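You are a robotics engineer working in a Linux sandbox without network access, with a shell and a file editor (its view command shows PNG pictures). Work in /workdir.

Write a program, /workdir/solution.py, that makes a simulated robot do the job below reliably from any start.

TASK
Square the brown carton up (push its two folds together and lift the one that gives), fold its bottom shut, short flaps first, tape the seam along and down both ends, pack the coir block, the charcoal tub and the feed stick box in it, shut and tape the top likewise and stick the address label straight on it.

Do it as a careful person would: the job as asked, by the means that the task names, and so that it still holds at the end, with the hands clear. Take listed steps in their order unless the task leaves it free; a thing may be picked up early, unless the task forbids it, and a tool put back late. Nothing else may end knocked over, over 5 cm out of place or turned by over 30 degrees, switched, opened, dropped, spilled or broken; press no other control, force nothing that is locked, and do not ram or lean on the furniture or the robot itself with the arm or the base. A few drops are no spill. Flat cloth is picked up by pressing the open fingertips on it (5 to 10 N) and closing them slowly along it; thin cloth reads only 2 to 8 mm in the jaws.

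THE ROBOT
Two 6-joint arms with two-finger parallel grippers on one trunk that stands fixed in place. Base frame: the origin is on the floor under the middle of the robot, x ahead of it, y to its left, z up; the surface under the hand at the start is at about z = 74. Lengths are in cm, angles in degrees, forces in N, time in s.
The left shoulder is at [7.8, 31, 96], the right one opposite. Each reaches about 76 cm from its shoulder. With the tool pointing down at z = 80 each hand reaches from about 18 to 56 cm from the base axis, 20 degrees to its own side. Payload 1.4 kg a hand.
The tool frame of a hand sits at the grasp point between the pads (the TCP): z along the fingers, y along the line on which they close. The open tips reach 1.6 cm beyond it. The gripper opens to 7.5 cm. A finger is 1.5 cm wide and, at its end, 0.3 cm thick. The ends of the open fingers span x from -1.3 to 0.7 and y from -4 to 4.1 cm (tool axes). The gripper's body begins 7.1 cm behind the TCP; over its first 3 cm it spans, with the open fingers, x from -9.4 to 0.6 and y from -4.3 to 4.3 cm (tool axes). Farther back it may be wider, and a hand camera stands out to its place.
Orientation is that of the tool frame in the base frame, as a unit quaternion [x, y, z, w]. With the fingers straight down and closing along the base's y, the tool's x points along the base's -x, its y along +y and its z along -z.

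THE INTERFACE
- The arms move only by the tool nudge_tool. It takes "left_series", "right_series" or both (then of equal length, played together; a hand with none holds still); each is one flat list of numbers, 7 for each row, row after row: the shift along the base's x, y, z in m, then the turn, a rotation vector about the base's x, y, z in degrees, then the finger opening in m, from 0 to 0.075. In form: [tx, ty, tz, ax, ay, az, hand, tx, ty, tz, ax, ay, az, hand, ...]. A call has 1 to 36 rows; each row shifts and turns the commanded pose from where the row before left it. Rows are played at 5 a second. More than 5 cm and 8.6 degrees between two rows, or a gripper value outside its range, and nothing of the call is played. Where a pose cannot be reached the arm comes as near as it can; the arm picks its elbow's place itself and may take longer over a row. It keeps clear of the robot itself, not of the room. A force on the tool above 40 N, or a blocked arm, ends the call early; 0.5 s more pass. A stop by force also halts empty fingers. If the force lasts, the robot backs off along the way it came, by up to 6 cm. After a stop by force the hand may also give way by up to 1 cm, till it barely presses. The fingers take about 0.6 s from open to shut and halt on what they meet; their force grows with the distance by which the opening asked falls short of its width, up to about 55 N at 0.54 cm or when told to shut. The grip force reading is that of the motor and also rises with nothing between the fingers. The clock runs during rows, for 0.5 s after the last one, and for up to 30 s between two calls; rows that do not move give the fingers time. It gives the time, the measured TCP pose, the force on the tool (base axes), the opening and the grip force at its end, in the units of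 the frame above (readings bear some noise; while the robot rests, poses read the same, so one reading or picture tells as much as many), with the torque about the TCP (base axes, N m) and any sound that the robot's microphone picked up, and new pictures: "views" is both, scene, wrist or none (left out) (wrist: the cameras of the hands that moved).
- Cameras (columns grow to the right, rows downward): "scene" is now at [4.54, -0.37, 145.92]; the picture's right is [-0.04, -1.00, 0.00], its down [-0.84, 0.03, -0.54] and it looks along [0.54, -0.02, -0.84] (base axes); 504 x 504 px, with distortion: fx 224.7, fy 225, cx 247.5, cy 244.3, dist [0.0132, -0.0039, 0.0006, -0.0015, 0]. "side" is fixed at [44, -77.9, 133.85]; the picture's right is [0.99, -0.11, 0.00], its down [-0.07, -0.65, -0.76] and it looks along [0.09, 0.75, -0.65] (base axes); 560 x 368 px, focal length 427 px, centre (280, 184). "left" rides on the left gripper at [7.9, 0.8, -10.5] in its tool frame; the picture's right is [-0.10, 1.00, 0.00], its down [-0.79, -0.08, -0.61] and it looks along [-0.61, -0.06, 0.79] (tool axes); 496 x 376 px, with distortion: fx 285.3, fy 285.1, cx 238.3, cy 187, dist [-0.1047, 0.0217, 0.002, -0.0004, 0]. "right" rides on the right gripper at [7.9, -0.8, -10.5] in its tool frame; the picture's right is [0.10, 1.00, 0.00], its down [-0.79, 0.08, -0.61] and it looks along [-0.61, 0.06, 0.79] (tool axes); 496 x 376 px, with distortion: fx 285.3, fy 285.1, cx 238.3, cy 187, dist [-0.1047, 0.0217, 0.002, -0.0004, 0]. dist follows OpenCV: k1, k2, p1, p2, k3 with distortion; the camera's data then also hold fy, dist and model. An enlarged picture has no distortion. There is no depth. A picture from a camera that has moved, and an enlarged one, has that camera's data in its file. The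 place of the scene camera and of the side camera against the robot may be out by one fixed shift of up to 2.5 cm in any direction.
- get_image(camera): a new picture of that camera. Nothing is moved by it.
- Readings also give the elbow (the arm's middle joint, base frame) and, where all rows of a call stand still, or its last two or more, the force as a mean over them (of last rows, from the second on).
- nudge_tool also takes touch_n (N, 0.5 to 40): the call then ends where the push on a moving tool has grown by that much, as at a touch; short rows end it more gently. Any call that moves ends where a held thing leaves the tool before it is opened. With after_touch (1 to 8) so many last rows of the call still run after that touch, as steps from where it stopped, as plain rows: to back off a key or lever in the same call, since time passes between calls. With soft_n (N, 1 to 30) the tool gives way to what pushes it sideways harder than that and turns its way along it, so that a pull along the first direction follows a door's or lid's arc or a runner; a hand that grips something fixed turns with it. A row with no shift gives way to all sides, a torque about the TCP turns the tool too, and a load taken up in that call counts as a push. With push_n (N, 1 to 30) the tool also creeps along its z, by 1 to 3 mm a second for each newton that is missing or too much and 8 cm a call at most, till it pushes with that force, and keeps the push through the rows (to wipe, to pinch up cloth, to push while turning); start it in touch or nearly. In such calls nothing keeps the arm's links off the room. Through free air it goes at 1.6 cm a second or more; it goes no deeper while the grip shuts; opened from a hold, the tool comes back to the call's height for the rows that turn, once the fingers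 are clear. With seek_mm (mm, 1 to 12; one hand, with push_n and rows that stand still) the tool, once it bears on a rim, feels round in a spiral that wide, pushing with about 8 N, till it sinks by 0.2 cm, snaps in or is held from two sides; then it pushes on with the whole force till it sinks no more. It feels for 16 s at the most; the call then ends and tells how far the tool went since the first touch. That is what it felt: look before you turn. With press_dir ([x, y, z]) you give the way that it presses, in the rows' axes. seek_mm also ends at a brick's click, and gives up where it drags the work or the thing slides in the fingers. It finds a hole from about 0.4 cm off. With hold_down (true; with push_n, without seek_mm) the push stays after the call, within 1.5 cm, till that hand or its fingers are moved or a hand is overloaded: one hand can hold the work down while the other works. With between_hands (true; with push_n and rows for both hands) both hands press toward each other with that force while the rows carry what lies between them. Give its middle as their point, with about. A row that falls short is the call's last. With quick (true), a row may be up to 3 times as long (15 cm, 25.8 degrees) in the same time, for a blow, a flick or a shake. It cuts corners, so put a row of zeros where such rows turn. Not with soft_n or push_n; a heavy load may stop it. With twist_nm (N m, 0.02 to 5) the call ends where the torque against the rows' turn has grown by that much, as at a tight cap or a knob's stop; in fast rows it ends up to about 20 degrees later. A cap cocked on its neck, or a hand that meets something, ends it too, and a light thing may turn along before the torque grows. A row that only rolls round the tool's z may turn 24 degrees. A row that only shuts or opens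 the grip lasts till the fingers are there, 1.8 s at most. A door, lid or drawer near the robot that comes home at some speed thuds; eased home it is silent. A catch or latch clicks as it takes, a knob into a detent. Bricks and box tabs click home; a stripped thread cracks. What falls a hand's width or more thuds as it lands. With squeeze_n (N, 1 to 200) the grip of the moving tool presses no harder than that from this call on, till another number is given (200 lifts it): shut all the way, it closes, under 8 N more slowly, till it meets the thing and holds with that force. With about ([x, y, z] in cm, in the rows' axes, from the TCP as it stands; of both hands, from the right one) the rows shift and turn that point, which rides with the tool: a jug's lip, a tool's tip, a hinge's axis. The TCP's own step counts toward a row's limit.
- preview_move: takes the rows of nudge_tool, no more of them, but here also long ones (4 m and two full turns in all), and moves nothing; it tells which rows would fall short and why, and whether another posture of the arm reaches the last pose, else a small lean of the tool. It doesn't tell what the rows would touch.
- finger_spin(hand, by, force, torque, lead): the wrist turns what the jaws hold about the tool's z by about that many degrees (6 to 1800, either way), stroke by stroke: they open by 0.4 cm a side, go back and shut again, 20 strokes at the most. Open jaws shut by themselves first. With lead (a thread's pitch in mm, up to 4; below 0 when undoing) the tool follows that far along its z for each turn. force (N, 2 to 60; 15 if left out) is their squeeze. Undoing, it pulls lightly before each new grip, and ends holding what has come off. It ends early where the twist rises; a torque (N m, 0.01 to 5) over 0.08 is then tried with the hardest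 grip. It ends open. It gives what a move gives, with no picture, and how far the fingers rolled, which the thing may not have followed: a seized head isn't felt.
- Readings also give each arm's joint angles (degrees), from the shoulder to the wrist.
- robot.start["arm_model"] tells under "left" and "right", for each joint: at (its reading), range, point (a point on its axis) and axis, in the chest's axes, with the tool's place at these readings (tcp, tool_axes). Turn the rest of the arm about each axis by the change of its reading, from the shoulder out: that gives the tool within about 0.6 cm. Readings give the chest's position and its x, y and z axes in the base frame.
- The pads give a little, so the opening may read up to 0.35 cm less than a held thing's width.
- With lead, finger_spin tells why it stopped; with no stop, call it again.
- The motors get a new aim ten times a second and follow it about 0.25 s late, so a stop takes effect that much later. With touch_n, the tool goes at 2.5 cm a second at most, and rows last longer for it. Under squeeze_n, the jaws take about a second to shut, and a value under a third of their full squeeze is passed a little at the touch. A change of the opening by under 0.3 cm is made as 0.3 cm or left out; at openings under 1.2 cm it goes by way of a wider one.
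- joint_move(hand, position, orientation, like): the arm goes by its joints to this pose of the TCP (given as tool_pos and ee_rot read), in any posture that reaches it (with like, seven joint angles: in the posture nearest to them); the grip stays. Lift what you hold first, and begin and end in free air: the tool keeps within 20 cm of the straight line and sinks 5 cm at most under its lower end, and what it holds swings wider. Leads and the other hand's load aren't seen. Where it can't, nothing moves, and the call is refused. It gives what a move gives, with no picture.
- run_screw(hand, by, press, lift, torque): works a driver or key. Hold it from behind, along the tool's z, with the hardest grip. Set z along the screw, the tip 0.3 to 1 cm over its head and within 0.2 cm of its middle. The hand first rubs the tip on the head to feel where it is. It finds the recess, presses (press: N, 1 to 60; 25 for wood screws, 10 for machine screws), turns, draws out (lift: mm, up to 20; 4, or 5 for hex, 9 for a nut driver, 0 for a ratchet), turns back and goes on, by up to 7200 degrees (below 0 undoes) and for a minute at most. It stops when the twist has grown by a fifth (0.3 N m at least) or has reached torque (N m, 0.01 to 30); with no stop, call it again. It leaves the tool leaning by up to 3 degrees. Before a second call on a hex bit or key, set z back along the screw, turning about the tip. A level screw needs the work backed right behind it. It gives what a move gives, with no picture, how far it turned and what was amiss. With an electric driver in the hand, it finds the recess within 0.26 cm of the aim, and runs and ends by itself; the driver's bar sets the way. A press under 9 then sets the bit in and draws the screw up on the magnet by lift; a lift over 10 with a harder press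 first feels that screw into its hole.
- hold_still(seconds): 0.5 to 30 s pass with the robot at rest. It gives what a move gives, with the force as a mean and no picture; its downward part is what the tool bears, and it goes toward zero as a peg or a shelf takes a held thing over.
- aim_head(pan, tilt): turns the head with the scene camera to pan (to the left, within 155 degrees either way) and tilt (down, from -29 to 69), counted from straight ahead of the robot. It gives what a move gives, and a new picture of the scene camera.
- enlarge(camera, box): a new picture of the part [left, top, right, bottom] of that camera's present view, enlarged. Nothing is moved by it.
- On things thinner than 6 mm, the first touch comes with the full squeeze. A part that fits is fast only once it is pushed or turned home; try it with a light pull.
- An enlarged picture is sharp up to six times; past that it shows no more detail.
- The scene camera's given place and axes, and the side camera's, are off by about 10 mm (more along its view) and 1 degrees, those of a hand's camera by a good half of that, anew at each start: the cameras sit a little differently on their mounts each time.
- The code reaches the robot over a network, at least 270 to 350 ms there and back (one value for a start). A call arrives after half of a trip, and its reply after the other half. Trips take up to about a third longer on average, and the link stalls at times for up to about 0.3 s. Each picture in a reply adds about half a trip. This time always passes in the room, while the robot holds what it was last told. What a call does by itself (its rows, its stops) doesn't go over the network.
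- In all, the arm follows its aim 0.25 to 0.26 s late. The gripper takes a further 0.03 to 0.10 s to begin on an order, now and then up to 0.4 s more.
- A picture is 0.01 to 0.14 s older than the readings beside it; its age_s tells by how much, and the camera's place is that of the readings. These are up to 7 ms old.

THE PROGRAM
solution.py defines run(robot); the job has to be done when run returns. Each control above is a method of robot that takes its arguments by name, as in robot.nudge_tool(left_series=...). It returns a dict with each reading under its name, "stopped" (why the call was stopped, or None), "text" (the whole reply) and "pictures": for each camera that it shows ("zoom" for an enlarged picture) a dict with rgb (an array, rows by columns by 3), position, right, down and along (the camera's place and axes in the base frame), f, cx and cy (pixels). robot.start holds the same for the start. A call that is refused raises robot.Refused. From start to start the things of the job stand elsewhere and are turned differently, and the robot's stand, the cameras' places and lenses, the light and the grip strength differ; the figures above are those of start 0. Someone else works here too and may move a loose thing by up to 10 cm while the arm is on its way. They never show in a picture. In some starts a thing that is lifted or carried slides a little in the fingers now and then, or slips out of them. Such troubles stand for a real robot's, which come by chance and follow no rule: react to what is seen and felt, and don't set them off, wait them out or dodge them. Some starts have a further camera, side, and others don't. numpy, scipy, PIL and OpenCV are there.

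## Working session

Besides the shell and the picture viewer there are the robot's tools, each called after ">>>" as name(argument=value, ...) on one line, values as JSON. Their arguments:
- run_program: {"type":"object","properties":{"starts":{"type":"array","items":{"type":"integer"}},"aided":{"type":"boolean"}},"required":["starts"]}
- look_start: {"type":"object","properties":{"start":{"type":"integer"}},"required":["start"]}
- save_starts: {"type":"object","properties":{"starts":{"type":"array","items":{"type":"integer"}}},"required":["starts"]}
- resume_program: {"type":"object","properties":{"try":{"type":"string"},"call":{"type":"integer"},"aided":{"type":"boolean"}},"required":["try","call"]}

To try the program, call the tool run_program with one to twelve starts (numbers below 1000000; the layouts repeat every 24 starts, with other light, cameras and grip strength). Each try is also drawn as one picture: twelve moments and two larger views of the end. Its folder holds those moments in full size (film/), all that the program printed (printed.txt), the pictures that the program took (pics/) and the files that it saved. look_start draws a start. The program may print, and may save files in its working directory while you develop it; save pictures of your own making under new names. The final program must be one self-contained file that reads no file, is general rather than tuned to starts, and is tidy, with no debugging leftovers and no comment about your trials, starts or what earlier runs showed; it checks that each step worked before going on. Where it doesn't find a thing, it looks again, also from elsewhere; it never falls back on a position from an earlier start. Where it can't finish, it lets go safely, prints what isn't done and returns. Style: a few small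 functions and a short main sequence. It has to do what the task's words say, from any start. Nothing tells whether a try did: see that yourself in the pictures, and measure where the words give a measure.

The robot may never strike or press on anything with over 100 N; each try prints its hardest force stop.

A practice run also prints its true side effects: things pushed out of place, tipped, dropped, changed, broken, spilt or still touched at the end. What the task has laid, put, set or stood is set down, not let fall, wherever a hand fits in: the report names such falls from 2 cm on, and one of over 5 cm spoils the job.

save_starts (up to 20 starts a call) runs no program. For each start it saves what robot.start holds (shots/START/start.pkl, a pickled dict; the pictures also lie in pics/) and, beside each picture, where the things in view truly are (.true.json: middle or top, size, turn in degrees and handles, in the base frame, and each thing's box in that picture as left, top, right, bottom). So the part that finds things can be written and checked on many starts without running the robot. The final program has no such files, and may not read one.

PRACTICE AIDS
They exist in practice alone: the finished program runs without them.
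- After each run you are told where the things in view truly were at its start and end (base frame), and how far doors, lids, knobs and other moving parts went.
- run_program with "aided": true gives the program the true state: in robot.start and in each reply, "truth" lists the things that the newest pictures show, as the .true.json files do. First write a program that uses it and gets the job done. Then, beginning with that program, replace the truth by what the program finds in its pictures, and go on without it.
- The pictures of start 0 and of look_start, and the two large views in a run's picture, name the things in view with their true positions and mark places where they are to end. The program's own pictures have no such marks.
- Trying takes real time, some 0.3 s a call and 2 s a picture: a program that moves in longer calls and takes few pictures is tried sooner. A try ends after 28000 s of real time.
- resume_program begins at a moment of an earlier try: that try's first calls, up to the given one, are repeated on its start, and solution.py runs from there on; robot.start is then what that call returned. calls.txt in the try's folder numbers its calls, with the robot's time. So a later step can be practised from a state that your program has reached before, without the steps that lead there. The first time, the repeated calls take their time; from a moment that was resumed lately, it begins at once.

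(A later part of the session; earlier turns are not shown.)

```bash
cd /workdir; cat src/a_geo.py src/c_rig.py
```

```text
import copy
from functools import partial
from itertools import chain, product, repeat

import cv2
import numpy as np
from scipy.ndimage import map_coordinates
from scipy.optimize import least_squares
from scipy.spatial.transform import Rotation

X, Y, Z = np.eye(3)
SIDE = {"left": 1.0, "right": -1.0}
TABLE = 74.0
OPEN, SHUT = 7.5, 0.0


class Failed(Exception):
    """A step did not work and could not be put right."""


# ---------------------------------------------------------------- geometry

def vec(*values):
    return np.array(values, float)


def norm(v):
    return float(np.linalg.norm(v))


def unit(v):
    return np.asarray(v, float) / norm(v)


def from_rotvec(degrees):
    return cv2.Rodrigues(np.radians(np.asarray(degrees, float)))[0]


def rotvec(matrix):
    return Rotation.from_matrix(matrix).as_rotvec(degrees=True)


def rot(axis, degrees):
    return from_rotvec(unit(axis) * degrees)


def sin(degrees):
    return np.sin(np.radians(degrees))


def cos(degrees):
    return np.cos(np.radians(degrees))


def heading(degrees):
    return vec(cos(degrees), sin(degrees), 0)


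def bearing(v):
    return float(np.degrees(np.arctan2(v[1], v[0])))


def wrap(degrees, period=360.0):
    return (degrees + period / 2) % period - period / 2


def cross(a, b):
    return vec(a[1] * b[2] - a[2] * b[1], a[2] * b[0] - a[0] * b[2], a[0] * b[1] - a[1] * b[0])


def tool_axes(along, camera_side):
    """Tool frame with its fingers along one direction and its camera towards another."""
    z = unit(along)
    x = unit(camera_side - z * np.dot(camera_side, z))
    return np.column_stack([x, cross(z, x), z])


class Pose:
    """A place and axes. pose @ other chains two poses, pose @ points carries points into the room."""

    def __init__(self, pos=(0, 0, 0), axes=np.eye(3)):
        self.pos, self.axes = np.array(pos, float), np.array(axes, float)

    def __matmul__(self, other):
        if isinstance(other, Pose):
            return Pose(self @ other.pos, self.axes @ other.axes)
        return self.pos + np.asarray(other, float) @ self.axes.T

    def __add__(self, shift):
        return Pose(self.pos + shift, self.axes)

    def __sub__(self, shift):
        return Pose(self.pos - shift, self.axes)

    def inverse(self):
        return Pose(-self.pos @ self.axes, self.axes.T)

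    def turned(self, matrix, about):
        return Pose(about + matrix @ (self.pos - about), matrix @ self.axes)

    def towards(self, other, part):
        turn = from_rotvec(rotvec(other.axes @ self.axes.T) * part)
        return Pose(self.pos + (other.pos - self.pos) * part, turn @ self.axes)

    def gap(self, other):
        return norm(other.pos - self.pos), norm(rotvec(other.axes @ self.axes.T))


def placed(point, axes, at):
    """The pose with these axes that puts its own point `at` on `point`."""
    return Pose(point - axes @ at, axes)


def level(x, y, yaw, z=TABLE):
    return Pose((x, y, z), rot(Z, yaw))


# ---------------------------------------------------------------- arm kinematics

JOINT_LOW = vec(-148, -88, 2, -88, -88, -118)
JOINT_HIGH = vec(148, 118, 175, 88, 88, 118)
STIFFNESS = vec(160, 260, 170, 16, 16, 10.5)  # N m per radian
WRIST_TO_TCP = vec(4.4, 0, 16.63)
UPPER, FORE, FORE_BEND, WRIST = 26.4, 25.22, 13.76, 7.4
TIP = vec(0.2, 0, 1.6)
DOWN = tool_axes(-Z, -X)


def arm_base(hand):
    return vec(6, 30 * SIDE[hand], 96)


def arm_links(hand, q):
    """Shoulder, elbow, wrist joint, wrist centre and the tool pose for joint angles."""
    out, side = heading(q[0]), heading(q[0] + 90)
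    upper, fore, last = (out * sin(a) + Z * cos(a) for a in (q[1], q[1] + q[2] - FORE_BEND, sum(q[1:4])))
    shoulder = arm_base(hand) + 2 * out
    elbow = shoulder + UPPER * upper
    joint = elbow + FORE * fore
    centre = joint + WRIST * last
    axes = np.column_stack([cross(side, last), side, last]) @ rot(X, q[4]) @ rot(Z, q[5])
    return shoulder, elbow, joint, centre, Pose(centre + axes @ WRIST_TO_TCP, axes)


def tool_pose(hand, q):
    return arm_links(hand, q)[4]


def joints_for(hand, pose):
    """Elbow-up joint angles for a tool pose, and how many degrees they keep from their limits."""
    centre = pose @ -WRIST_TO_TCP - arm_base(hand)
    out, side = heading(bearing(centre)), heading(bearing(centre) + 90)
    z = pose.axes[:, 2]
    swing = -np.degrees(np.arcsin(np.clip(z @ side, -1, 1)))
    pitch = wrap(np.degrees(np.arctan2(z @ out, z[2])) - 135) + 135
    last = out * sin(pitch) + Z * cos(pitch)
    unrolled = np.column_stack([cross(side, last), side, last]) @ rot(X, swing)
    roll = bearing(pose.axes[:, 0] @ unrolled)
    joint = centre - WRIST * last - 2 * out
    reach = norm(joint)
    bend = np.arccos(np.clip((reach ** 2 - UPPER ** 2 - FORE ** 2) / (2 * UPPER * FORE), -1, 1))
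    lift = np.degrees(np.arctan2(joint @ out, joint[2])
                      - np.arctan2(FORE * np.sin(bend), UPPER + FORE * np.cos(bend)))
    elbow = np.degrees(bend) + FORE_BEND
    q = vec(bearing(centre), lift, elbow, pitch - lift - elbow, swing, roll)
    return q, min((q - JOINT_LOW).min(), (JOINT_HIGH - q).min(), 4 * (UPPER + FORE - 0.5 - reach))


class Arm:
    """Converts between the poses that an arm's motors read and where its hand truly is."""

    def __init__(self, hand):
        self.hand = hand
        self.mount = np.zeros(3)
        self.set_errors(np.zeros(15))

    def set_errors(self, errors):
        self.errors, self.offsets = errors, errors[:6]
        self.base = Pose(errors[6:9]) @ Pose().turned(from_rotvec(errors[9:12]), arm_base(self.hand))
        self.camera_turn = from_rotvec(errors[12:15])

    def pose_at(self, q):
        return self.base @ tool_pose(self.hand, q + self.offsets)

    def joints(self, pose):
        q, margin = joints_for(self.hand, self.base.inverse() @ pose)
        q = q - self.offsets
        return q, min(margin, (q - JOINT_LOW).min(), (JOINT_HIGH - q).min())

    def true(self, reading):
        return self.pose_at(joints_for(self.hand, reading)[0])

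    def reading(self, pose):
        return tool_pose(self.hand, self.joints(pose)[0])

    def pressing(self, pose, force, at=TIP):
        """The pose to aim at so that the soft joints hold the tool at `pose`, its point `at` pushing with force."""
        q = self.joints(pose)[0]
        levers = np.array([self.pose_at(q + step) @ at - self.pose_at(q) @ at for step in 0.01 * np.eye(6)])
        return self.pose_at(q + np.degrees(np.degrees(levers @ force) / STIFFNESS))

    def camera(self, q, nominal):
        return self.pose_at(q) @ Pose(nominal.pos + self.mount, self.camera_turn @ nominal.axes)


# ---------------------------------------------------------------- the robot

def hand_camera(hand):
    s = SIDE[hand]
    along, down = vec(-0.61, -0.06 * s, 0.79), vec(-0.79, -0.08 * s, -0.61)
    return Pose((7.9, 0.8 * s, -10.5), tool_axes(along, cross(down, along)))


class Rig:
    """The robot, moved and read in true room coordinates."""

    def __init__(self, robot):
        self.robot, self.state = robot, robot.start
        self.arms = {hand: Arm(hand) for hand in SIDE}
        self.sent = {hand: self.read(hand) for hand in SIDE}
        self.grip = {hand: OPEN for hand in SIDE}
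        self.head = Pose()

    def read(self, hand, state=None):
        state = state or self.state
        return Pose(state[hand + "_tool_pos"], Rotation.from_quat(state[hand + "_ee_rot"]).as_matrix())

    def pose(self, hand):
        return self.arms[hand].true(self.read(hand))

    def aim(self, hand):
        return self.arms[hand].true(self.sent[hand])

    def force(self, hand):
        return np.array(self.state[hand + "_wrist_force"])

    def width(self, hand):
        return self.state[hand + "_gripper_width"]

    def _steps(self, ways, grips, speed):
        """Cuts the hands' ways into rows of equal number, each a pose and an opening."""
        steps = {hand: [] for hand in ways}
        last = {hand: self.aim(hand) for hand in ways}
        for grip, *leg in zip(grips, *ways.values()):
            gaps = [last[hand].gap(pose) for hand, pose in zip(ways, leg)]
            count = int(max(max(length / speed, angle / min(7.0, 4 * speed)) for length, angle in gaps) + 0.999) or 1
            for hand, pose in zip(ways, leg):
                opening = self.grip[hand] if grip is None else grip
                steps[hand] += [(last[hand].towards(pose, (k + 1) / count), opening) for k in range(count)]
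                last[hand] = pose
        return steps

    def _rows(self, hand, steps):
        rows = []
        for pose, self.grip[hand] in steps:
            last, new = self.sent[hand], self.arms[hand].reading(pose)
            rows += [*(new.pos - last.pos) / 100, *rotvec(new.axes @ last.axes.T), self.grip[hand] / 100]
            self.sent[hand] = new
        return [float(value) for value in rows]

    def move(self, ways, speed=3.0, grip=None, rest=0, **options):
        """Moves hands along {hand: pose or poses}, speed cm a row; tells whether they went all the way."""
        ways = {hand: [way] if isinstance(way, Pose) else list(way) for hand, way in ways.items()}
        steps = self._steps(ways, grip if np.ndim(grip) else repeat(grip), speed)
        steps = {hand: rows + rows[-1:] * rest for hand, rows in steps.items()}
        for first in range(0, len(next(iter(steps.values()))), 36):
            series = {hand + "_series": self._rows(hand, rows[first:first + 36]) for hand, rows in steps.items()}
            self.state = self.robot.nudge_tool(**series, **options)
            if self.state["stopped"] or "out of reach" in self.state["text"]:
                self.sent.update({hand: self.read(hand) for hand in (SIDE if self.state["stopped"] else ways)})
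                return False
        return True

    def set_grip(self, hand, width, **options):
        self.move({hand: self.aim(hand)}, grip=width, rest=1, **options)
        return self.width(hand)

    def joint_way(self, hand, start, goal):
        arm = self.arms[hand]
        a, b = arm.joints(start)[0], arm.joints(goal)[0]
        return [arm.pose_at(a + (b - a) * part) for part in np.linspace(0, 1, int(abs(b - a).max() / 6) + 2)[1:]]

    def _view(self, camera, reply, name):
        view = View(reply["pictures"][name])
        if camera in SIDE:
            reading = self.read(camera)
            view.q, view.nominal = joints_for(camera, reading)[0], reading.inverse() @ view.camera
        else:
            view.nominal = view.camera
        view.source = camera
        return self.locate(view)

    def locate(self, view):
        """Gives a view its camera's true pose."""
        known = view.source in SIDE
        view.camera = self.arms[view.source].camera(view.q, view.nominal) if known else self.head @ view.nominal
        return view

    def look(self, camera):
        return self._view(camera, self.robot.get_image(camera=camera), camera)

    def zoom(self, points, camera="scene"):
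        """An enlarged picture round these points."""
        whole = self._view(camera, self.robot.start, camera)
        if camera in SIDE:
            whole.nominal = hand_camera(camera)
            self.locate(whole)
        pixels = whole.pixels(points)
        low, high = pixels.min(0), pixels.max(0)
        half = whole.size * min(0.5, max(((high - low) / whole.size).max() / 2, 0.06))
        middle = np.clip((low + high) / 2, half, whole.size - half)
        box = [float(value) for value in (*(middle - half), *(middle + half))]
        return self._view(camera, self.robot.enlarge(camera=camera, box=box), "zoom")
```

```bash
cd /workdir; cat src/b_view.py src/d_cal.py src/e_plan.py
```

```text
# ---------------------------------------------------------------- pictures

class View:
    """A picture together with the camera that took it."""

    def __init__(self, picture):
        self.rgb = np.asarray(picture["rgb"])
        axes = np.column_stack([picture["right"], picture["down"], picture["along"]])
        self.camera = Pose(picture["position"], Rotation.from_matrix(axes).as_matrix())
        self.focal = vec(picture["f"], picture.get("fy", picture["f"]))
        self.centre = vec(picture["cx"], picture["cy"])
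        self.dist = np.array(picture.get("dist", [0] * 5), float)
        self.size = vec(*self.rgb.shape[1::-1])

    def pixels(self, points):
        p = self.camera.inverse() @ points
        depth = np.maximum(p[..., 2], 0.5)
        x, y = np.clip(p[..., 0] / depth, -1.6, 1.6), np.clip(p[..., 1] / depth, -1.6, 1.6)
        k1, k2, p1, p2, _ = self.dist
        r2 = x * x + y * y
        gain = 1 + k1 * r2 + k2 * r2 * r2
        return self.centre + self.focal * np.stack([x * gain + 2 * p1 * x * y + p2 * (r2 + 2 * x * x),
                                                    y * gain + p1 * (r2 + 2 * y * y) + 2 * p2 * x * y], -1)

    def rays(self, pixels):
        flat = (np.asarray(pixels, float).reshape(-1, 1, 2) - self.centre) / self.focal
        flat = cv2.undistortPoints(flat, np.eye(3), self.dist)[:, 0]
        rays = np.column_stack([flat, np.ones(len(flat))]) @ self.camera.axes.T
        return rays.reshape(np.shape(pixels)[:-1] + (3,))

    def on_plane(self, pixels, point, normal=Z):
        rays, eye = self.rays(pixels), self.camera.pos
        return eye + rays * (np.dot(point - eye, normal) / (rays @ normal))[..., None]

    def shows(self, pixels, border=2):
        return ((pixels > border) & (pixels < self.size - 1 - border)).all(-1)

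    def warmth(self):
        """How much redder than blue each pixel is; card stands out from the table by this."""
        rgb = self.rgb.astype(np.float32)
        return cv2.GaussianBlur((rgb[..., 0] - rgb[..., 2]) / (rgb.sum(2) + 10), (0, 0), 0.7)


def sample(image, pixels, order=1):
    return map_coordinates(image, [pixels[..., 1], pixels[..., 0]], order=order, mode="nearest")


class Edges:
    """Points along the straight edges of a thing, each with the way out of the thing."""

    def __init__(self, segments, spacing=0.5):
        rows = [(a + (b - a) * part, unit(b - a), out)
                for a, b, out in (np.array(s, float) for s in segments)
                for part in np.linspace(0, 1, max(2, int(norm(b - a) / spacing)))]
        self.points, self.along, self.out = (np.array(column) for column in zip(*rows))

    def in_view(self, view, pose):
        """The points' pixels and the outward normals of the edges there."""
        at = view.pixels(pose @ self.points)
        normal = (view.pixels(pose @ (self.points + 0.1 * self.along)) - at)[:, ::-1] * (1, -1)
        normal /= np.linalg.norm(normal, axis=1, keepdims=True) + 1e-9
        outward = ((view.pixels(pose @ (self.points + 0.1 * self.out)) - at) * normal).sum(1)
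        return at, normal * np.sign(outward)[:, None]


class Match:
    """Where a picture shows the card's edges, looked for within `reach` pixels of where they should be."""

    def __init__(self, view, edges, pose, reach, shift=(0, 0)):
        at, normal = edges.in_view(view, pose)
        at = at + shift
        steps = np.arange(-reach - 1.5, reach + 1.6, 0.5)
        lines = at[:, None] + normal[:, None] * steps[:, None]
        warmth = sample(view.warmth(), lines)
        dark = cv2.dilate((view.rgb.max(2) < 0.45 * np.percentile(view.rgb, 80)).astype(np.uint8), np.ones((5, 5)))
        hidden = (sample(dark, lines, 0) > 0) | ~view.shows(lines)
        drop = (warmth[:, :-4] - warmth[:, 4:]) * ~(hidden[:, :-4] | hidden[:, 4:])
        drop *= warmth[:, 4:] < 0.6 * warmth[:, :-4] + 0.02
        best = drop[:, 1:-1].argmax(1) + 1
        before, peak, after = (drop[np.arange(len(at)), best + k] for k in (-1, 0, 1))
        offset = steps[best + 2] + 0.25 * (before - after) / np.minimum(before - 2 * peak + after, -1e-6)
        found = (peak > 0.035) & (before > 0) & (after > 0)
        self.view, self.points = view, edges.points[found]
        self.pixels, self.normal = (at + normal * offset[:, None])[found], normal[found]

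    def misfit(self, pose):
        return ((self.view.pixels(pose @ self.points) - self.pixels) * self.normal).sum(1)


def best_shift(view, edges, pose, reach):
    """The shift in the picture that lays the most of these edges on edges of card."""
    at, normal = edges.in_view(view, pose)
    warmth = cv2.GaussianBlur(view.warmth(), (0, 0), 2.5)
    grid = np.arange(-reach, reach + 1, 3.0)
    shifts = np.stack(np.meshgrid(grid, grid), -1).reshape(-1, 1, 2)
    drop = sample(warmth, at + shifts - 7 * normal) - sample(warmth, at + shifts + 7 * normal)
    return shifts[(np.clip(drop, -0.15, 0.15) * view.shows(at + shifts)).sum(1).argmax(), 0]


def fingertips(pictures):
    """The pixels of the two open fingertips, from hand pictures with bright things behind them."""
    bright = np.percentile([p.max(2) for p in pictures], 75, axis=0).astype(np.float32)
    bright = cv2.resize(bright, None, fx=4, fy=4, interpolation=cv2.INTER_CUBIC)
    rows = len(bright)
    limit = (np.percentile(bright[rows * 2 // 3:], 20) + np.median(bright[rows // 4:rows // 2])) / 2
    mask = cv2.morphologyEx((bright < limit).astype(np.uint8), cv2.MORPH_OPEN, np.ones((5, 5)))
    mask[:rows * 3 // 10] = 0
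    labels = cv2.connectedComponents(mask)[1]
    v, u = np.nonzero(labels == np.bincount(labels[rows * 3 // 4:].ravel())[1:].argmax() + 1)
    pixels = (np.column_stack([u, v]) + 0.5) / 4 - 0.5
    tips = []
    for side in (-1, 1):
        half = pixels[(pixels[:, 0] - bright.shape[1] / 8) * side > 25]
        height = half @ vec(-0.3 * side, -1)
        tips.append(half[height > height.max() - 1].mean(0))
    return np.array(tips)


# ---------------------------------------------------------------- calibration on the flat carton

FLAT_MIDDLE = vec(0, -7.5, 1)
FLAT_CORNERS = np.array([(u, v, 0.8) for u in (-12.7, 12.7) for v in (-26, 11)])
FLAT_EDGES = Edges([edge for s in (-1, 1) for edge in (
    ((12.7 * s, -24.5, 1.25), (12.7 * s, -5, 1.25), (s, 0, 0)),
    ((12.7 * s, -3, 0.3), (12.7 * s, 10, 0.3), (s, 0, 0)),
    ((6 * s, 10.7, 0.5), (11.5 * s, 10.7, 0.5), Y),
    ((6 * s, -25.7, 1.2), (11.5 * s, -25.7, 1.2), -Y),
    ((0.3 * s, 11.1, 0.6), (4 * s, 11.1, 0.6), Y),
    ((0.3 * s, -26.1, 1.1), (4 * s, -26.1, 1.1), -Y))])
ARM_SPREAD = vec(1, 1.5, 1.5, 5, 3, 4, 2, 2, 1.5, 1, 1, 1, 0.5, 0.5, 0.5)
HEAD_SPREAD = vec(1.5, 1.5, 1.5, 1, 1, 1)


def looking_pose(hand, eye, target, fingers_side):
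    """The tool pose that puts the hand's camera at eye, with the target just above the fingers."""
    down = tool_axes(target - eye, fingers_side)
    axes = np.column_stack([-down[:, 1], down[:, 0], down[:, 2]]) @ rot(X, -11)
    return Pose(eye, axes) @ hand_camera(hand).inverse()


def lowest(pose):
    return (pose @ np.array([(0, 4, 2), (0, -4, 2), (10, 0, -10), (-10, 4, -7), (-10, -4, -7)]))[:, 2].min()


def survey_poses(rig, hand, middle, count):
    """Looking poses above the carton that differ as much as can be in the wrist's joints."""
    arm, options = rig.arms[hand], []
    for back in (-24, -14, -4, 4):
        for aside in (-22, -11, 0, 11, 22):
            for height in (26, 33):
                for side in range(0, 360, 30):
                    pose = looking_pose(hand, middle + vec(back, aside, height), middle, heading(side))
                    q, margin = arm.joints(pose)
                    if margin > 8 and lowest(pose) > TABLE + 13 and (pose @ hand_camera(hand)).pos[0] > 21 and q[1] > -25 and abs(q[4]) < 60:
                        options.append((q, pose))
    weight = vec(1, 0.5, 0.5, 1, 1, 0.5)
    chosen = [min(options, key=lambda o: o[1].axes[2, 2] + abs(o[0][5]) / 300)]
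    while len(chosen) < count:
        chosen.append(max(options, key=lambda o: min(norm((o[0] - c[0]) * weight) for c in chosen)))
    ordered = chosen[:1]
    while len(ordered) < count:
        left = [c for c in chosen if not any(c is o for o in ordered)]
        ordered.append(min(left, key=lambda c: norm(c[0] - ordered[-1][0])))
    return [pose for _, pose in ordered]


class Survey:
    """Fits the errors of both arms and of the head to pictures of the flat carton."""

    def __init__(self, rig, carton):
        self.rig, self.matches = rig, []
        self.eye = np.array(rig.robot.start["pictures"]["scene"]["position"])
        self.start = vec(*carton.pos[:2], bearing(carton.axes[:, 0]))
        self.spread = np.concatenate([ARM_SPREAD, ARM_SPREAD, HEAD_SPREAD, (4, 4, 4)])
        self.values = np.zeros(len(self.spread))
        self.apply(self.values)

    def apply(self, values):
        for arm, errors in zip(self.rig.arms.values(), (values[:15], values[15:30])):
            arm.set_errors(errors)
        self.rig.head = Pose(values[30:33]) @ Pose().turned(from_rotvec(values[33:36]), self.eye)
        self.carton = level(*(self.start + values[36:]))

    def misfit(self, values):
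        self.apply(values)
        parts = [values / self.spread]
        for hand, arm in self.rig.arms.items():
            for q in self.anchors(hand):
                parts.append((arm.pose_at(q).pos - tool_pose(hand, q).pos) / 0.7)
        for match in self.matches:
            self.rig.locate(match.view)
            pixels = match.misfit(self.carton) / match.scale
            parts.append(0.25 * np.sign(pixels) * np.sqrt(np.log1p(pixels ** 2)))
        return np.concatenate(parts)

    @staticmethod
    def anchors(hand):
        """Postures with the hand straight down, where the readings place the fingertips well."""
        return [joints_for(hand, Pose((x, y * SIDE[hand], 80), DOWN))[0] for x, y in ((32, 32), (32, 8), (48, 20))]

    def solve(self):
        self.values = least_squares(self.misfit, self.values, x_scale=self.spread, max_nfev=12).x
        self.apply(self.values)

    def add(self, view, reach):
        """Takes a picture into the fit, if it shows enough of the carton's outline."""
        edges, own = FLAT_EDGES, np.zeros(6)
        pose = lambda x: Pose(x[:3]) @ self.carton.turned(from_rotvec(x[3:]), view.camera.pos)
        shift = best_shift(view, edges, self.carton, reach)
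        for window in (18, 10, 5, 3):
            match = Match(view, edges, pose(own), window, shift)
            own = least_squares(lambda x: np.r_[match.misfit(pose(x)), x[:3] / 2, x[3:] / 4], own,
                                loss="cauchy", f_scale=window / 6).x
            shift = (0, 0)
        if (abs(match.misfit(pose(own))) < 1).sum() < 70:
            return False
        self.matches.append(match)
        for match.scale in (20.0, 1.5):
            self.solve()
        return True


def find_mount(arm, views):
    """Where the hand's camera sits on its mount, from the fingertips in its pictures."""
    tips, view = fingertips([v.rgb for v in views]), copy.copy(views[0])

    def misfit(shift):
        view.camera = view.nominal + shift
        return (view.pixels([(0.6, -3.9, 1.6), (0.6, 3.9, 1.6)]) - tips).ravel()
    fit = least_squares(misfit, np.zeros(3))
    if abs(fit.fun).max() < 4 and norm(fit.x) < 3:
        arm.mount = fit.x



# ---------------------------------------------------------------- keeping clear of things

FINGER = np.array([(x, y, z, r) for xs, y, z, r in (
    ((0.45, -0.15), 0.1, 1.38, 0.22), ((0.35, -0.9), 0.15, 0.5, 0.33), ((0.3, -0.9, -2.1), 0.25, -0.6, 0.4),
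    ((0.15, -1.6, -3.3), 0.45, -2, 0.55), ((-0.1, -2.6, -5), 0.8, -3.5, 0.8),
    ((-0.4, -3, -5.5, -8.2), 1.2, -5.2, 1.15)) for x in xs])
PALM = np.array([(x, y, -7.25, 1.15) for x in (-0.2, -3.1, -6, -8.9) for y in (-2.9, 0, 2.9)]
                + [(-4.4, 0, -10.5, 3.1), (-4.4, 0, -13.5, 3.1), (1, 0, -11, 1.6), (4.5, 0, -11.5, 1.6),
                   (8.2, -1.3, -11.8, 2), (8.2, 1.3, -11.8, 2)])
LINK_RADII = vec(4.3, 4.3, 4.3, 4, 4, 4, 4, 5, 4, 4, 4)
STAND = [(Pose((-3, 0, 70)), vec(17, 45, 19.3)), (Pose((0, 0, 120)), vec(5, 5, 32))]


def carried(pose, balls):
    return np.column_stack([pose @ balls[:, :3], balls[:, 3]])


def hand_balls(width):
    finger = FINGER + (0, width / 2, 0, 0)
    return np.vstack([finger, finger * (1, -1, 1, 1), PALM])


def link_balls(arm, q):
    shoulder, elbow, joint, centre, _ = arm_links(arm.hand, q + arm.offsets)
    points = [centre, (centre + joint) / 2, *np.linspace(joint, elbow, 6), *np.linspace(elbow, shoulder, 6)[1:4]]
    return np.column_stack([arm.base @ points, LINK_RADII])


def ball_gap(these, those):
    apart = np.linalg.norm(these[:, None, :3] - those[None, :, :3], axis=2)
    return (apart - these[:, 3:] - those[:, 3]).min()


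class Boxes:
    """Obstacles, each a pose and its half sizes."""

    def __init__(self, boxes):
        self.pos = np.array([pose.pos for pose, _ in boxes])[:, None]
        self.axes = np.array([pose.axes for pose, _ in boxes])
        self.half = np.array([half for _, half in boxes])[:, None]

    def gaps(self, balls):
        out = abs((balls[:, :3] - self.pos) @ self.axes) - self.half
        return (np.linalg.norm(np.maximum(out, 0), axis=2) + np.minimum(out.max(2), 0)).min(0) - balls[:, 3]


def tool_turns(max_tilt=90, step=15, about=-Z):
    """Tool axes that point within max_tilt of a direction, with the camera on every side."""
    frame = tool_axes(about, X if abs(about[0]) < 0.9 else Z)
    return [frame @ rot(heading(side), tilt) @ rot(Z, roll)
            for tilt in np.arange(0, max_tilt + 1, step)
            for side in np.linspace(0, 360, max(1, round(360 * sin(tilt) / step)), endpoint=False)
            for roll in np.arange(0, 360, 1.5 * step)]


class Space:
    """Knows what stands in the room, rates hand poses by the room they leave and finds ways between them."""

    def __init__(self, rig):
        self.rig, self.stand = rig, Boxes(STAND)
        self.things = {"table": [(Pose((90, 0, TABLE - 20)), vec(80, 120, 20))]}
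        self.loads = {hand: np.zeros((0, 4)) for hand in SIDE}

    def boxes(self, without=(), more=()):
        return Boxes([box for name, boxes in self.things.items() if name not in without for box in boxes] + list(more))

    def balls(self, hand, pose=None, width=None, q=None):
        pose = pose or self.rig.aim(hand)
        width = self.rig.width(hand) if width is None else width
        q = self.rig.arms[hand].joints(pose)[0] if q is None else q
        return np.vstack([carried(pose, np.vstack([hand_balls(width), self.loads[hand]])),
                          link_balls(self.rig.arms[hand], q)])

    def other(self, hand):
        return self.balls("left" if hand == "right" else "right")

    def room(self, hand, pose, boxes, width=None, other=None, touch=None):
        """The least of the pose's margins, in cm; touch = (point, radius) marks the part that is meant to touch."""
        q, margin = self.rig.arms[hand].joints(pose)
        if margin < 0:
            return margin / 5
        balls = self.balls(hand, pose, width, q)
        gaps = boxes.gaps(balls)
        if touch is not None:
            gaps += 3 * np.clip(1.5 - np.linalg.norm(balls[:, :3] - touch[0], axis=1) / touch[1], 0, 1)
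        apart = 9 if other is None else ball_gap(balls, other) - 1.5
        return min(margin / 5, gaps.min(), self.stand.gaps(balls[:-2]).min() - 1.5, apart)

    @staticmethod
    def best(options, rooms, what, cost=lambda option: 0, enough=2.0, least=0.2):
        """The option with the most room for its cost; rooms(option) yields its margins one by one."""
        chosen, top = None, -np.inf
        for option in sorted(options, key=cost):
            price, room = cost(option), enough
            if enough - price <= top:
                break
            for margin in rooms(option):
                room = min(room, margin)
                if room < least or room - price <= top:
                    break
            else:
                chosen, top = option, room - price
        if chosen is None:
            raise Failed("found no way to " + what)
        return chosen

    def way(self, hand, goal, width=None):
        """A free way by the joints from where the hand is to the goal."""
        arm, start, boxes, other = self.rig.arms[hand], self.rig.aim(hand), self.boxes(), self.other(hand)
        room = lambda pose: self.room(hand, pose, boxes, width, other)
        ends = [(pose, room(pose)) for pose in (start, goal)]

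        def leg(a, b):
            poses = [arm.pose_at(q) for q in np.linspace(a, b, int(abs(b - a).max() / 4) + 2)[1:]]
            needed = lambda pose: min(1.8, *(at - 0.15 + 0.12 * norm(pose.pos - end.pos) for end, at in ends))
            return poses if all(room(pose) >= needed(pose) for pose in poses[::-1]) else None

        trees = [[(arm.joints(pose)[0], [])] for pose in (start, goal)]
        first, last = trees[0][0][0], trees[1][0][0]
        random, middle = np.random.default_rng(0), first
        for attempt in range(500):
            links = []
            for tree in trees:
                q, path = min(tree, key=lambda node: norm(node[0] - middle))
                links.append(leg(q, middle))
                if links[-1]:
                    tree.append((middle, path + links[-1]))
            if all(links):
                return trees[0][-1][1] + trees[1][-1][1][-2::-1] + [goal]
            spread = vec(12, 12, 12, 18, 18, 18) * min(0.6 + attempt / 40, 2.5)
            middle = first + (last - first) * random.uniform(-0.1, 1.1) + spread * random.normal(size=6)
            middle = np.clip(middle - (0, 8, 0, 0, 0, 0), JOINT_LOW + 12, JOINT_HIGH - 12)
        raise Failed("found no free way for the %s hand" % hand)

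    def travel(self, hand, goal, width=None, speed=4.5, rest=0):
        """Takes the hand to the goal; its opening changes on the way, where there is the most room."""
        before = self.rig.width(hand)
        way = self.way(hand, goal, before if width is None else max(before, width))
        legs = [(way, width, rest)]
        if width is not None and abs(width - before) > 0.5:
            boxes = self.boxes()
            rooms = [min(4, boxes.gaps(self.balls(hand, pose)).min()) for pose in [self.rig.aim(hand)] + way[:-1]]
            split = int(np.argmax(rooms))
            legs = [(way[:split], None, 0), (way[split:], width, rest)]
        for poses, grip, rows in legs:
            if poses and not self.rig.move({hand: poses}, speed=speed, grip=grip, rest=rows):
                raise Failed("the %s arm was stopped on its way" % hand)
```

```bash
cd /workdir; cat src/f_carton.py src/g_job.py src/i_turn.py src/j_flaps.py
```

```text
# ---------------------------------------------------------------- the carton

LENGTH, WIDTH, HEIGHT, CARD = 22.0, 15.0, 10.2, 0.3
LONG, SHORT = ("front", "back"), ("left", "right")
BOTTOM, TOP = -1, 1
CUBE = np.array([(x, y, z) for x in (-1, 1) for y in (-1, 1) for z in (-1, 1)])


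class Carton:
    """Its own x runs from bottom to top, y from the right wall to the left one, z from the front wall to the back."""

    def __init__(self, pose, angle=2.0, flaps=None):
        self.pose, self.angle = pose, angle
        self.flaps = dict(flaps or {(wall, end): 0.0 for wall in LONG + SHORT for end in (BOTTOM, TOP)})

    def changed(self, pose=None, angle=None, flaps=()):
        return Carton(pose or self.pose, self.angle if angle is None else angle, {**self.flaps, **dict(flaps)})

    def wall(self, name):
        """The middle of a wall's inner face, with x to the top and z outwards."""
        slant = WIDTH / 2 * vec(0, -cos(self.angle), sin(self.angle))
        across = vec(0, sin(self.angle), cos(self.angle))
        middle, out = {"front": (0 * Z, -Z), "back": (2 * slant, Z), "left": (slant + Y * LENGTH / 2, across),
                       "right": (slant - Y * LENGTH / 2, -across)}[name]
        return self.pose @ Pose(middle + Z * CARD, np.column_stack([X, cross(out, X), out]))

    def flap(self, name, end, angle=None):
        """The middle of a flap's crease, with x along the flap to its free edge and z outwards."""
        angle = self.flaps[name, end] if angle is None else angle
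        crease = HEIGHT / 2 - (0.4 if name in SHORT else 0)
        return self.wall(name) @ Pose(X * end * crease, rot(Z, 90 - 90 * end) @ rot(Y, angle))

    def panels(self):
        panels = {}
        for name, span, depth in [(name, LENGTH, 7.6) for name in LONG] + [(name, WIDTH, 7.5) for name in SHORT]:
            height = HEIGHT / 2 - (0.4 if name in SHORT else 0)
            panels[name] = self.wall(name) @ Pose(Z * CARD / 2), vec(height, span / 2, CARD / 2)
            for end in (BOTTOM, TOP):
                panels[name, end] = (self.flap(name, end) @ Pose((depth / 2, 0, CARD / 2)),
                                     vec(depth / 2, span / 2 - 0.35, CARD / 2))
        return panels

    def boxes(self, without=()):
        return [box for name, box in self.panels().items() if name not in without]

    def fold(self, side):
        """The left fold, which stays on the table, or the right one, which rises."""
        slant = WIDTH * vec(0, -cos(self.angle), sin(self.angle))
        return self.pose @ (Z * CARD + (Y * LENGTH / 2 if side == "left" else slant - Y * LENGTH / 2))


    def corners(self):
        return np.vstack([pose @ (CUBE * half) for pose, half in self.boxes()])

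    def middle(self):
        return (self.wall("front").pos + self.wall("back").pos) / 2

    def moved(self, x, y, yaw, tip, lift=0.0):
        """The carton with its middle over (x, y), tipped away from the robot by `tip` degrees and resting on the table."""
        turned = self.changed(Pose(axes=rot(Z, yaw) @ rot(Y, tip)))
        shift = vec(x, y, TABLE + lift) - vec(*turned.middle()[:2], turned.corners()[:, 2].min())
        return turned.changed(turned.pose + shift)

    def stance(self):
        """Where its middle is, how it is turned and how far it is tipped."""
        yaw = bearing(self.pose.axes[:, 1]) - 90
        up = rot(Z, -yaw) @ self.pose.axes[:, 2]
        return vec(*self.middle()[:2], yaw, wrap(np.degrees(np.arctan2(up[0], up[2])) - 135) + 135)


# ---------------------------------------------------------------- the job's state

PARK = {hand: Pose((24, 42 * side, 99), DOWN) for hand, side in SIDE.items()}


def other_hand(hand):
    return "left" if hand == "right" else "right"


def touching(point, axes, normal, width=SHUT):
    """The pose with these axes whose fingertips just touch the plane through a point."""
    pose = placed(point, axes, TIP)
    balls = carried(pose, hand_balls(width)[:2 * len(FINGER)])
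    return pose - normal * ((balls[:, :3] - point) @ normal - balls[:, 3]).min()


def drawn_back(pose, distance):
    return pose @ Pose(-Z * distance)


class Job:
    """The robot and what it knows of the things."""

    def __init__(self, robot):
        self.rig = Rig(robot)
        self.space = Space(self.rig)

    def expect(self, carton):
        self.carton = carton
        self.space.things["carton"] = carton.boxes()

    def around(self, carton, without=(), more=()):
        """The obstacles, with the carton as given."""
        return self.space.boxes(["carton"], carton.boxes(without) + list(more))

    def park(self, *hands):
        for hand in hands or SIDE:
            if self.rig.aim(hand).gap(PARK[hand])[0] > 3:
                self.space.travel(hand, PARK[hand])

    def press(self, hand, pose, force, at=TIP):
        return self.rig.arms[hand].pressing(pose, force, at)


# ---------------------------------------------------------------- turning the carton over

def flap_grip(carton, flap, depth, along, skew, side):
    """The tool pose that pinches a flap at this depth from its crease, coming in its plane at a skew."""
    return carton.flap(*flap) @ Pose((depth, along, CARD / 2), tool_axes(-heading(skew), side * heading(skew + 90)))


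def stand_up(job, flap, goal):
    """Raises the lying carton by its upper long flap until it stands on its far end at goal (x, y, yaw)."""
    rig, space, carton = job.rig, job.space, job.carton
    start = carton.stance()
    lying = 180 * round(start[3] / 180)
    far = ((carton.corners() - carton.middle()) @ heading(start[2])).max()

    def pivoted(tip, lift, bend):
        middle = vec(*goal[:2], 0) + heading(goal[2]) * (7.8 * sin(tip) - far * cos(tip) - 7.8)
        return vec(*middle[:2], goal[2], lying + tip, lift, bend)
    path = [carton.moved(*state[:5]).changed(flaps={flap: state[5]}) for state in (
        *np.linspace(vec(*start, 0, -25), pivoted(62, 0.7, -12), 8),
        pivoted(70, 0.3, -13), pivoted(80, 0, -13), pivoted(90, 0.1, -14), pivoted(90, 0, -4))]
    keys = [(path[k], job.around(path[k])) for k in (11, 0, 4, 7)]
    grip = lambda state, o: flap_grip(state, flap, 5.6, *o[1:])
    entry = lambda o: Pose(grip(carton, o).pos, grip(path[0], o).axes)

    def rooms(o):
        yield space.room(o[0], drawn_back(entry(o), 6), space.boxes(), 5)
        yield space.room(o[0], drawn_back(grip(path[-1], o), 5), keys[0][1], 3)
        for state, boxes in keys:
            yield space.room(o[0], grip(state, o), boxes, 0.3, touch=(grip(state, o).pos, 7))
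    options = product(SIDE, range(-8, 9, 4), range(-70, 71, 10), (1, -1))
    choice = space.best(options, rooms, "stand the carton up", lambda o: abs(o[1]) / 10 + abs(o[2]) / 100)
    hand = choice[0]
    job.park(other_hand(hand))
    space.travel(hand, drawn_back(entry(choice), 6), width=5)
    rig.move({hand: entry(choice)}, speed=1.5, rest=1)
    rig.move({hand: grip(path[0], choice)}, speed=0.5, grip=SHUT, rest=2)
    rig.move({hand: [grip(state, choice) for state in path[1:8]]}, speed=1.5)
    rig.move({hand: [grip(state, choice) for state in path[8:]]}, speed=0.8, rest=2)
    rig.set_grip(hand, 3)
    rig.move({hand: drawn_back(grip(path[-1], choice), 5)}, speed=1.5)
    job.expect(path[-1])
    see_carton(job)


def lay_over(job, goal):
    """Clamps the carton by its end walls and lays it on its side at goal (x, y, yaw), its open top to the robot."""
    rig, space, carton = job.rig, job.space, job.carton
    start = carton.stance()
    at = lambda part, lift=1.2: carton.moved(*(start + (vec(*goal, 180) - start) * part), lift)
    keys = [(state, job.around(state)) for state in (at(0, 0), at(1, 0), at(0.33), at(0.66))]

    def left(state, o, gap=0):
        wall = state.wall("left")
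        out, side = wall.axes[:, 2], wall.axes @ heading(o[1])
        return touching(wall @ vec(0.8, 0, CARD + gap), tool_axes(-out * cos(o[0]) - side * sin(o[0]), side * o[2]), out, 7)

    def right(state, axes, gap=0):
        wall = state.wall("right")
        return touching(wall @ vec(0.8, 0, CARD + gap), rot(Z, state.stance()[2]) @ axes, wall.axes[:, 2])

    def rooms(hand, grip, width):
        return lambda o: (space.room(hand, grip(state, o), boxes, width, touch=(grip(state, o) @ TIP, 6))
                          for state, boxes in keys)
    line = space.best(product((10, 20, 30, 40), range(0, 360, 15), (1, -1)), rooms("left", left, 7),
                      "clamp the carton", lambda o: o[0] / 100)
    pivot = space.best(tool_turns(75, 15, Y), rooms("right", right, SHUT), "clamp the carton",
                       lambda axes: 2 - 2 * axes[1, 2])

    def clamp(states, force, gap=0, **options):
        inward = [-state.wall("left").axes[:, 2] * force for state in states]
        rig.move({"left": [job.press("left", left(s, line, gap), f) for s, f in zip(states, inward)],
                  "right": [job.press("right", right(s, pivot, gap), -f) for s, f in zip(states, inward)]}, **options)
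    space.travel("left", left(carton, line, 2), width=7)
    space.travel("right", right(carton, pivot, 2), width=SHUT)
    clamp([carton], 0, speed=0.6)
    clamp([carton], 9, speed=0.6, rest=1)
    clamp([at(part) for part in np.linspace(0, 1, 15)] + [at(1, -0.2)], 9, speed=1.2, rest=1)
    clamp([at(1, 0)], 0, speed=0.6)
    clamp([at(1, 0)], 0, 2.5, speed=1)
    job.expect(at(1, 0))
    see_carton(job)


# ---------------------------------------------------------------- folding the flaps

def crease(job, flap):
    """Pinches one flap and bends it inwards as far as the hand can follow."""
    rig, space, carton = job.rig, job.space, job.carton
    long, start = flap[0] in LONG, carton.flaps[flap]
    angles = (82, 78, 74, 70) if long else (55, 50, 45, 40)
    alongs, skews = ((9.5, 8, 5, 0), range(-90, 91, 10)) if long else ((4, 2, 0, -2), range(-40, 41, 10))
    at = lambda angle: carton.changed(flaps={flap: angle})
    grip = lambda o, angle: flap_grip(at(angle), flap, 6, o[2] * np.sign(o[3]), *o[3:])
    others = job.around(carton, without=[flap])

    def rooms(o):
        for angle in np.linspace(o[1], start, 8):
            yield space.room(o[0], grip(o, angle), others, 0.3, touch=(grip(o, angle).pos, 2.5))
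        yield Boxes([carton.panels()[flap]]).gaps(carried(grip(o, start), PALM)).min()
        for angle, back in product((start, 0.52 * o[1]), (4.5, 2)):
            yield space.room(o[0], drawn_back(grip(o, angle), back), others, 3) + 0.5
    choice = space.best(product(SIDE, angles, alongs, skews, (1, -1)), rooms, "fold a flap",
                        lambda o: (angles[0] - o[1]) / 20 + abs(o[3]) / 150, enough=1.5)
    hand, most = choice[:2]
    job.park(other_hand(hand))
    space.travel(hand, drawn_back(grip(choice, start), 4.5), width=3)
    rig.move({hand: grip(choice, start)}, speed=1.5)
    rig.set_grip(hand, SHUT)
    rig.move({hand: [grip(choice, angle) for angle in np.linspace(start, most, 9)[1:]]}, speed=1.2, rest=2)
    rig.move({hand: [grip(choice, angle) for angle in np.linspace(most, 0.52 * most, 4)[1:]]}, speed=1.2)
    rig.set_grip(hand, 2)
    rig.move({hand: drawn_back(grip(choice, 0.52 * most), 4.5)}, speed=1.5)
    job.expect(at(0.5 * most))
    see_carton(job)


def push_short_flaps(job, end):
    """Both hands push the short flaps in at once, so that the carton stays where it is."""
    rig, space, carton = job.rig, job.space, job.carton
    at = lambda angle: carton.changed(flaps={(wall, end): angle for wall in SHORT})
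    tip = lambda hand, angle, axes, gap=0: placed(carton.flap(hand, end, angle) @ vec(6, 0, CARD + 0.25 + gap), axes, TIP)
    start, turns = min(carton.flaps[wall, end] for wall in SHORT), {}
    for hand in SIDE:
        fence = Pose(carton.middle(), carton.pose.axes) @ Pose(-Y * SIDE[hand] * 9), vec(30, 10, 15)
        keys = [(angle, job.around(at(angle), more=[fence])) for angle in (108, start, 45, 65, 85)]
        rooms = lambda axes: (space.room(hand, tip(hand, angle, axes), boxes, SHUT,
                                         touch=(tip(hand, angle, axes) @ TIP, 4)) for angle, boxes in keys)
        turns[hand] = space.best(tool_turns(72, 12), rooms, "push a short flap in", lambda axes: 1 + axes[2, 2], 1.5)
    for hand in SIDE:
        space.travel(hand, tip(hand, start, turns[hand], 2), width=SHUT)
    for angles, speed in ((np.linspace(start, 116, 14), 0.8), (np.linspace(116, 40, 6), 1.5)):
        rig.move({hand: [tip(hand, angle, turns[hand]) for angle in angles] for hand in SIDE}, speed=speed, rest=2)
    job.expect(at(62))
    see_carton(job)


def overbend(job, flap, most=153):
    """Squeezes a short flap down against its own wall, so that it springs back to about level."""
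    rig, space, carton = job.rig, job.space, job.carton
    up, out = carton.pose.axes[:, 0] * flap[1], carton.wall(flap[0]).axes[:, 2]
    across, depth, span = cross(up, out), 3.3, 5.3

    def way(o):
        """Down with the outer fingertip well clear of the wall, then in until it is beside it."""
        _, tilt, lean, side, along = o
        axes = rot(across, lean) @ rot(out, tilt) @ tool_axes(-up, across * side)
        inner = TIP - Y * np.sign(axes[:, 1] @ out) * span / cos(lean) / 2
        passed = span * sin(lean) / cos(lean) - 1
        return [placed(carton.flap(*flap).pos + across * along - out * inward + up * height, axes, inner)
                for inward, height in (*zip(repeat(3.5), np.linspace(4.5, passed, 4)), (4.1, -1.6), (4.7, -depth))]
    others = job.around(carton, without=[flap, flap[0]])
    choice = space.best(product(SIDE, range(-40, 41, 8), range(0, 26, 5), (1, -1), (-4, -2, 0, 2, 4)),
                        lambda o: (space.room(o[0], pose, others, span) for pose in way(o)[::-1]),
                        "overbend a short flap", lambda o: abs(o[1]) / 80 + o[2] / 30 + abs(o[4]) / 10, enough=1.5)
    hand, lean, poses = choice[0], choice[2], way(choice)
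    job.park(other_hand(hand))
    space.travel(hand, poses[0], width=span / cos(lean))
    rig.move({hand: poses}, speed=0.8, rest=1, touch_n=18)
    rig.set_grip(hand, ((depth * sin(180 - most) + CARD) / cos(180 - most) + CARD) / cos(lean))
    probe(job,hand)
    rig.set_grip(hand, span / cos(lean))
    rig.move({hand: poses[::-1]}, speed=1.5)
    job.expect(carton.changed(flaps={flap: 90}))
    see_carton(job)
```

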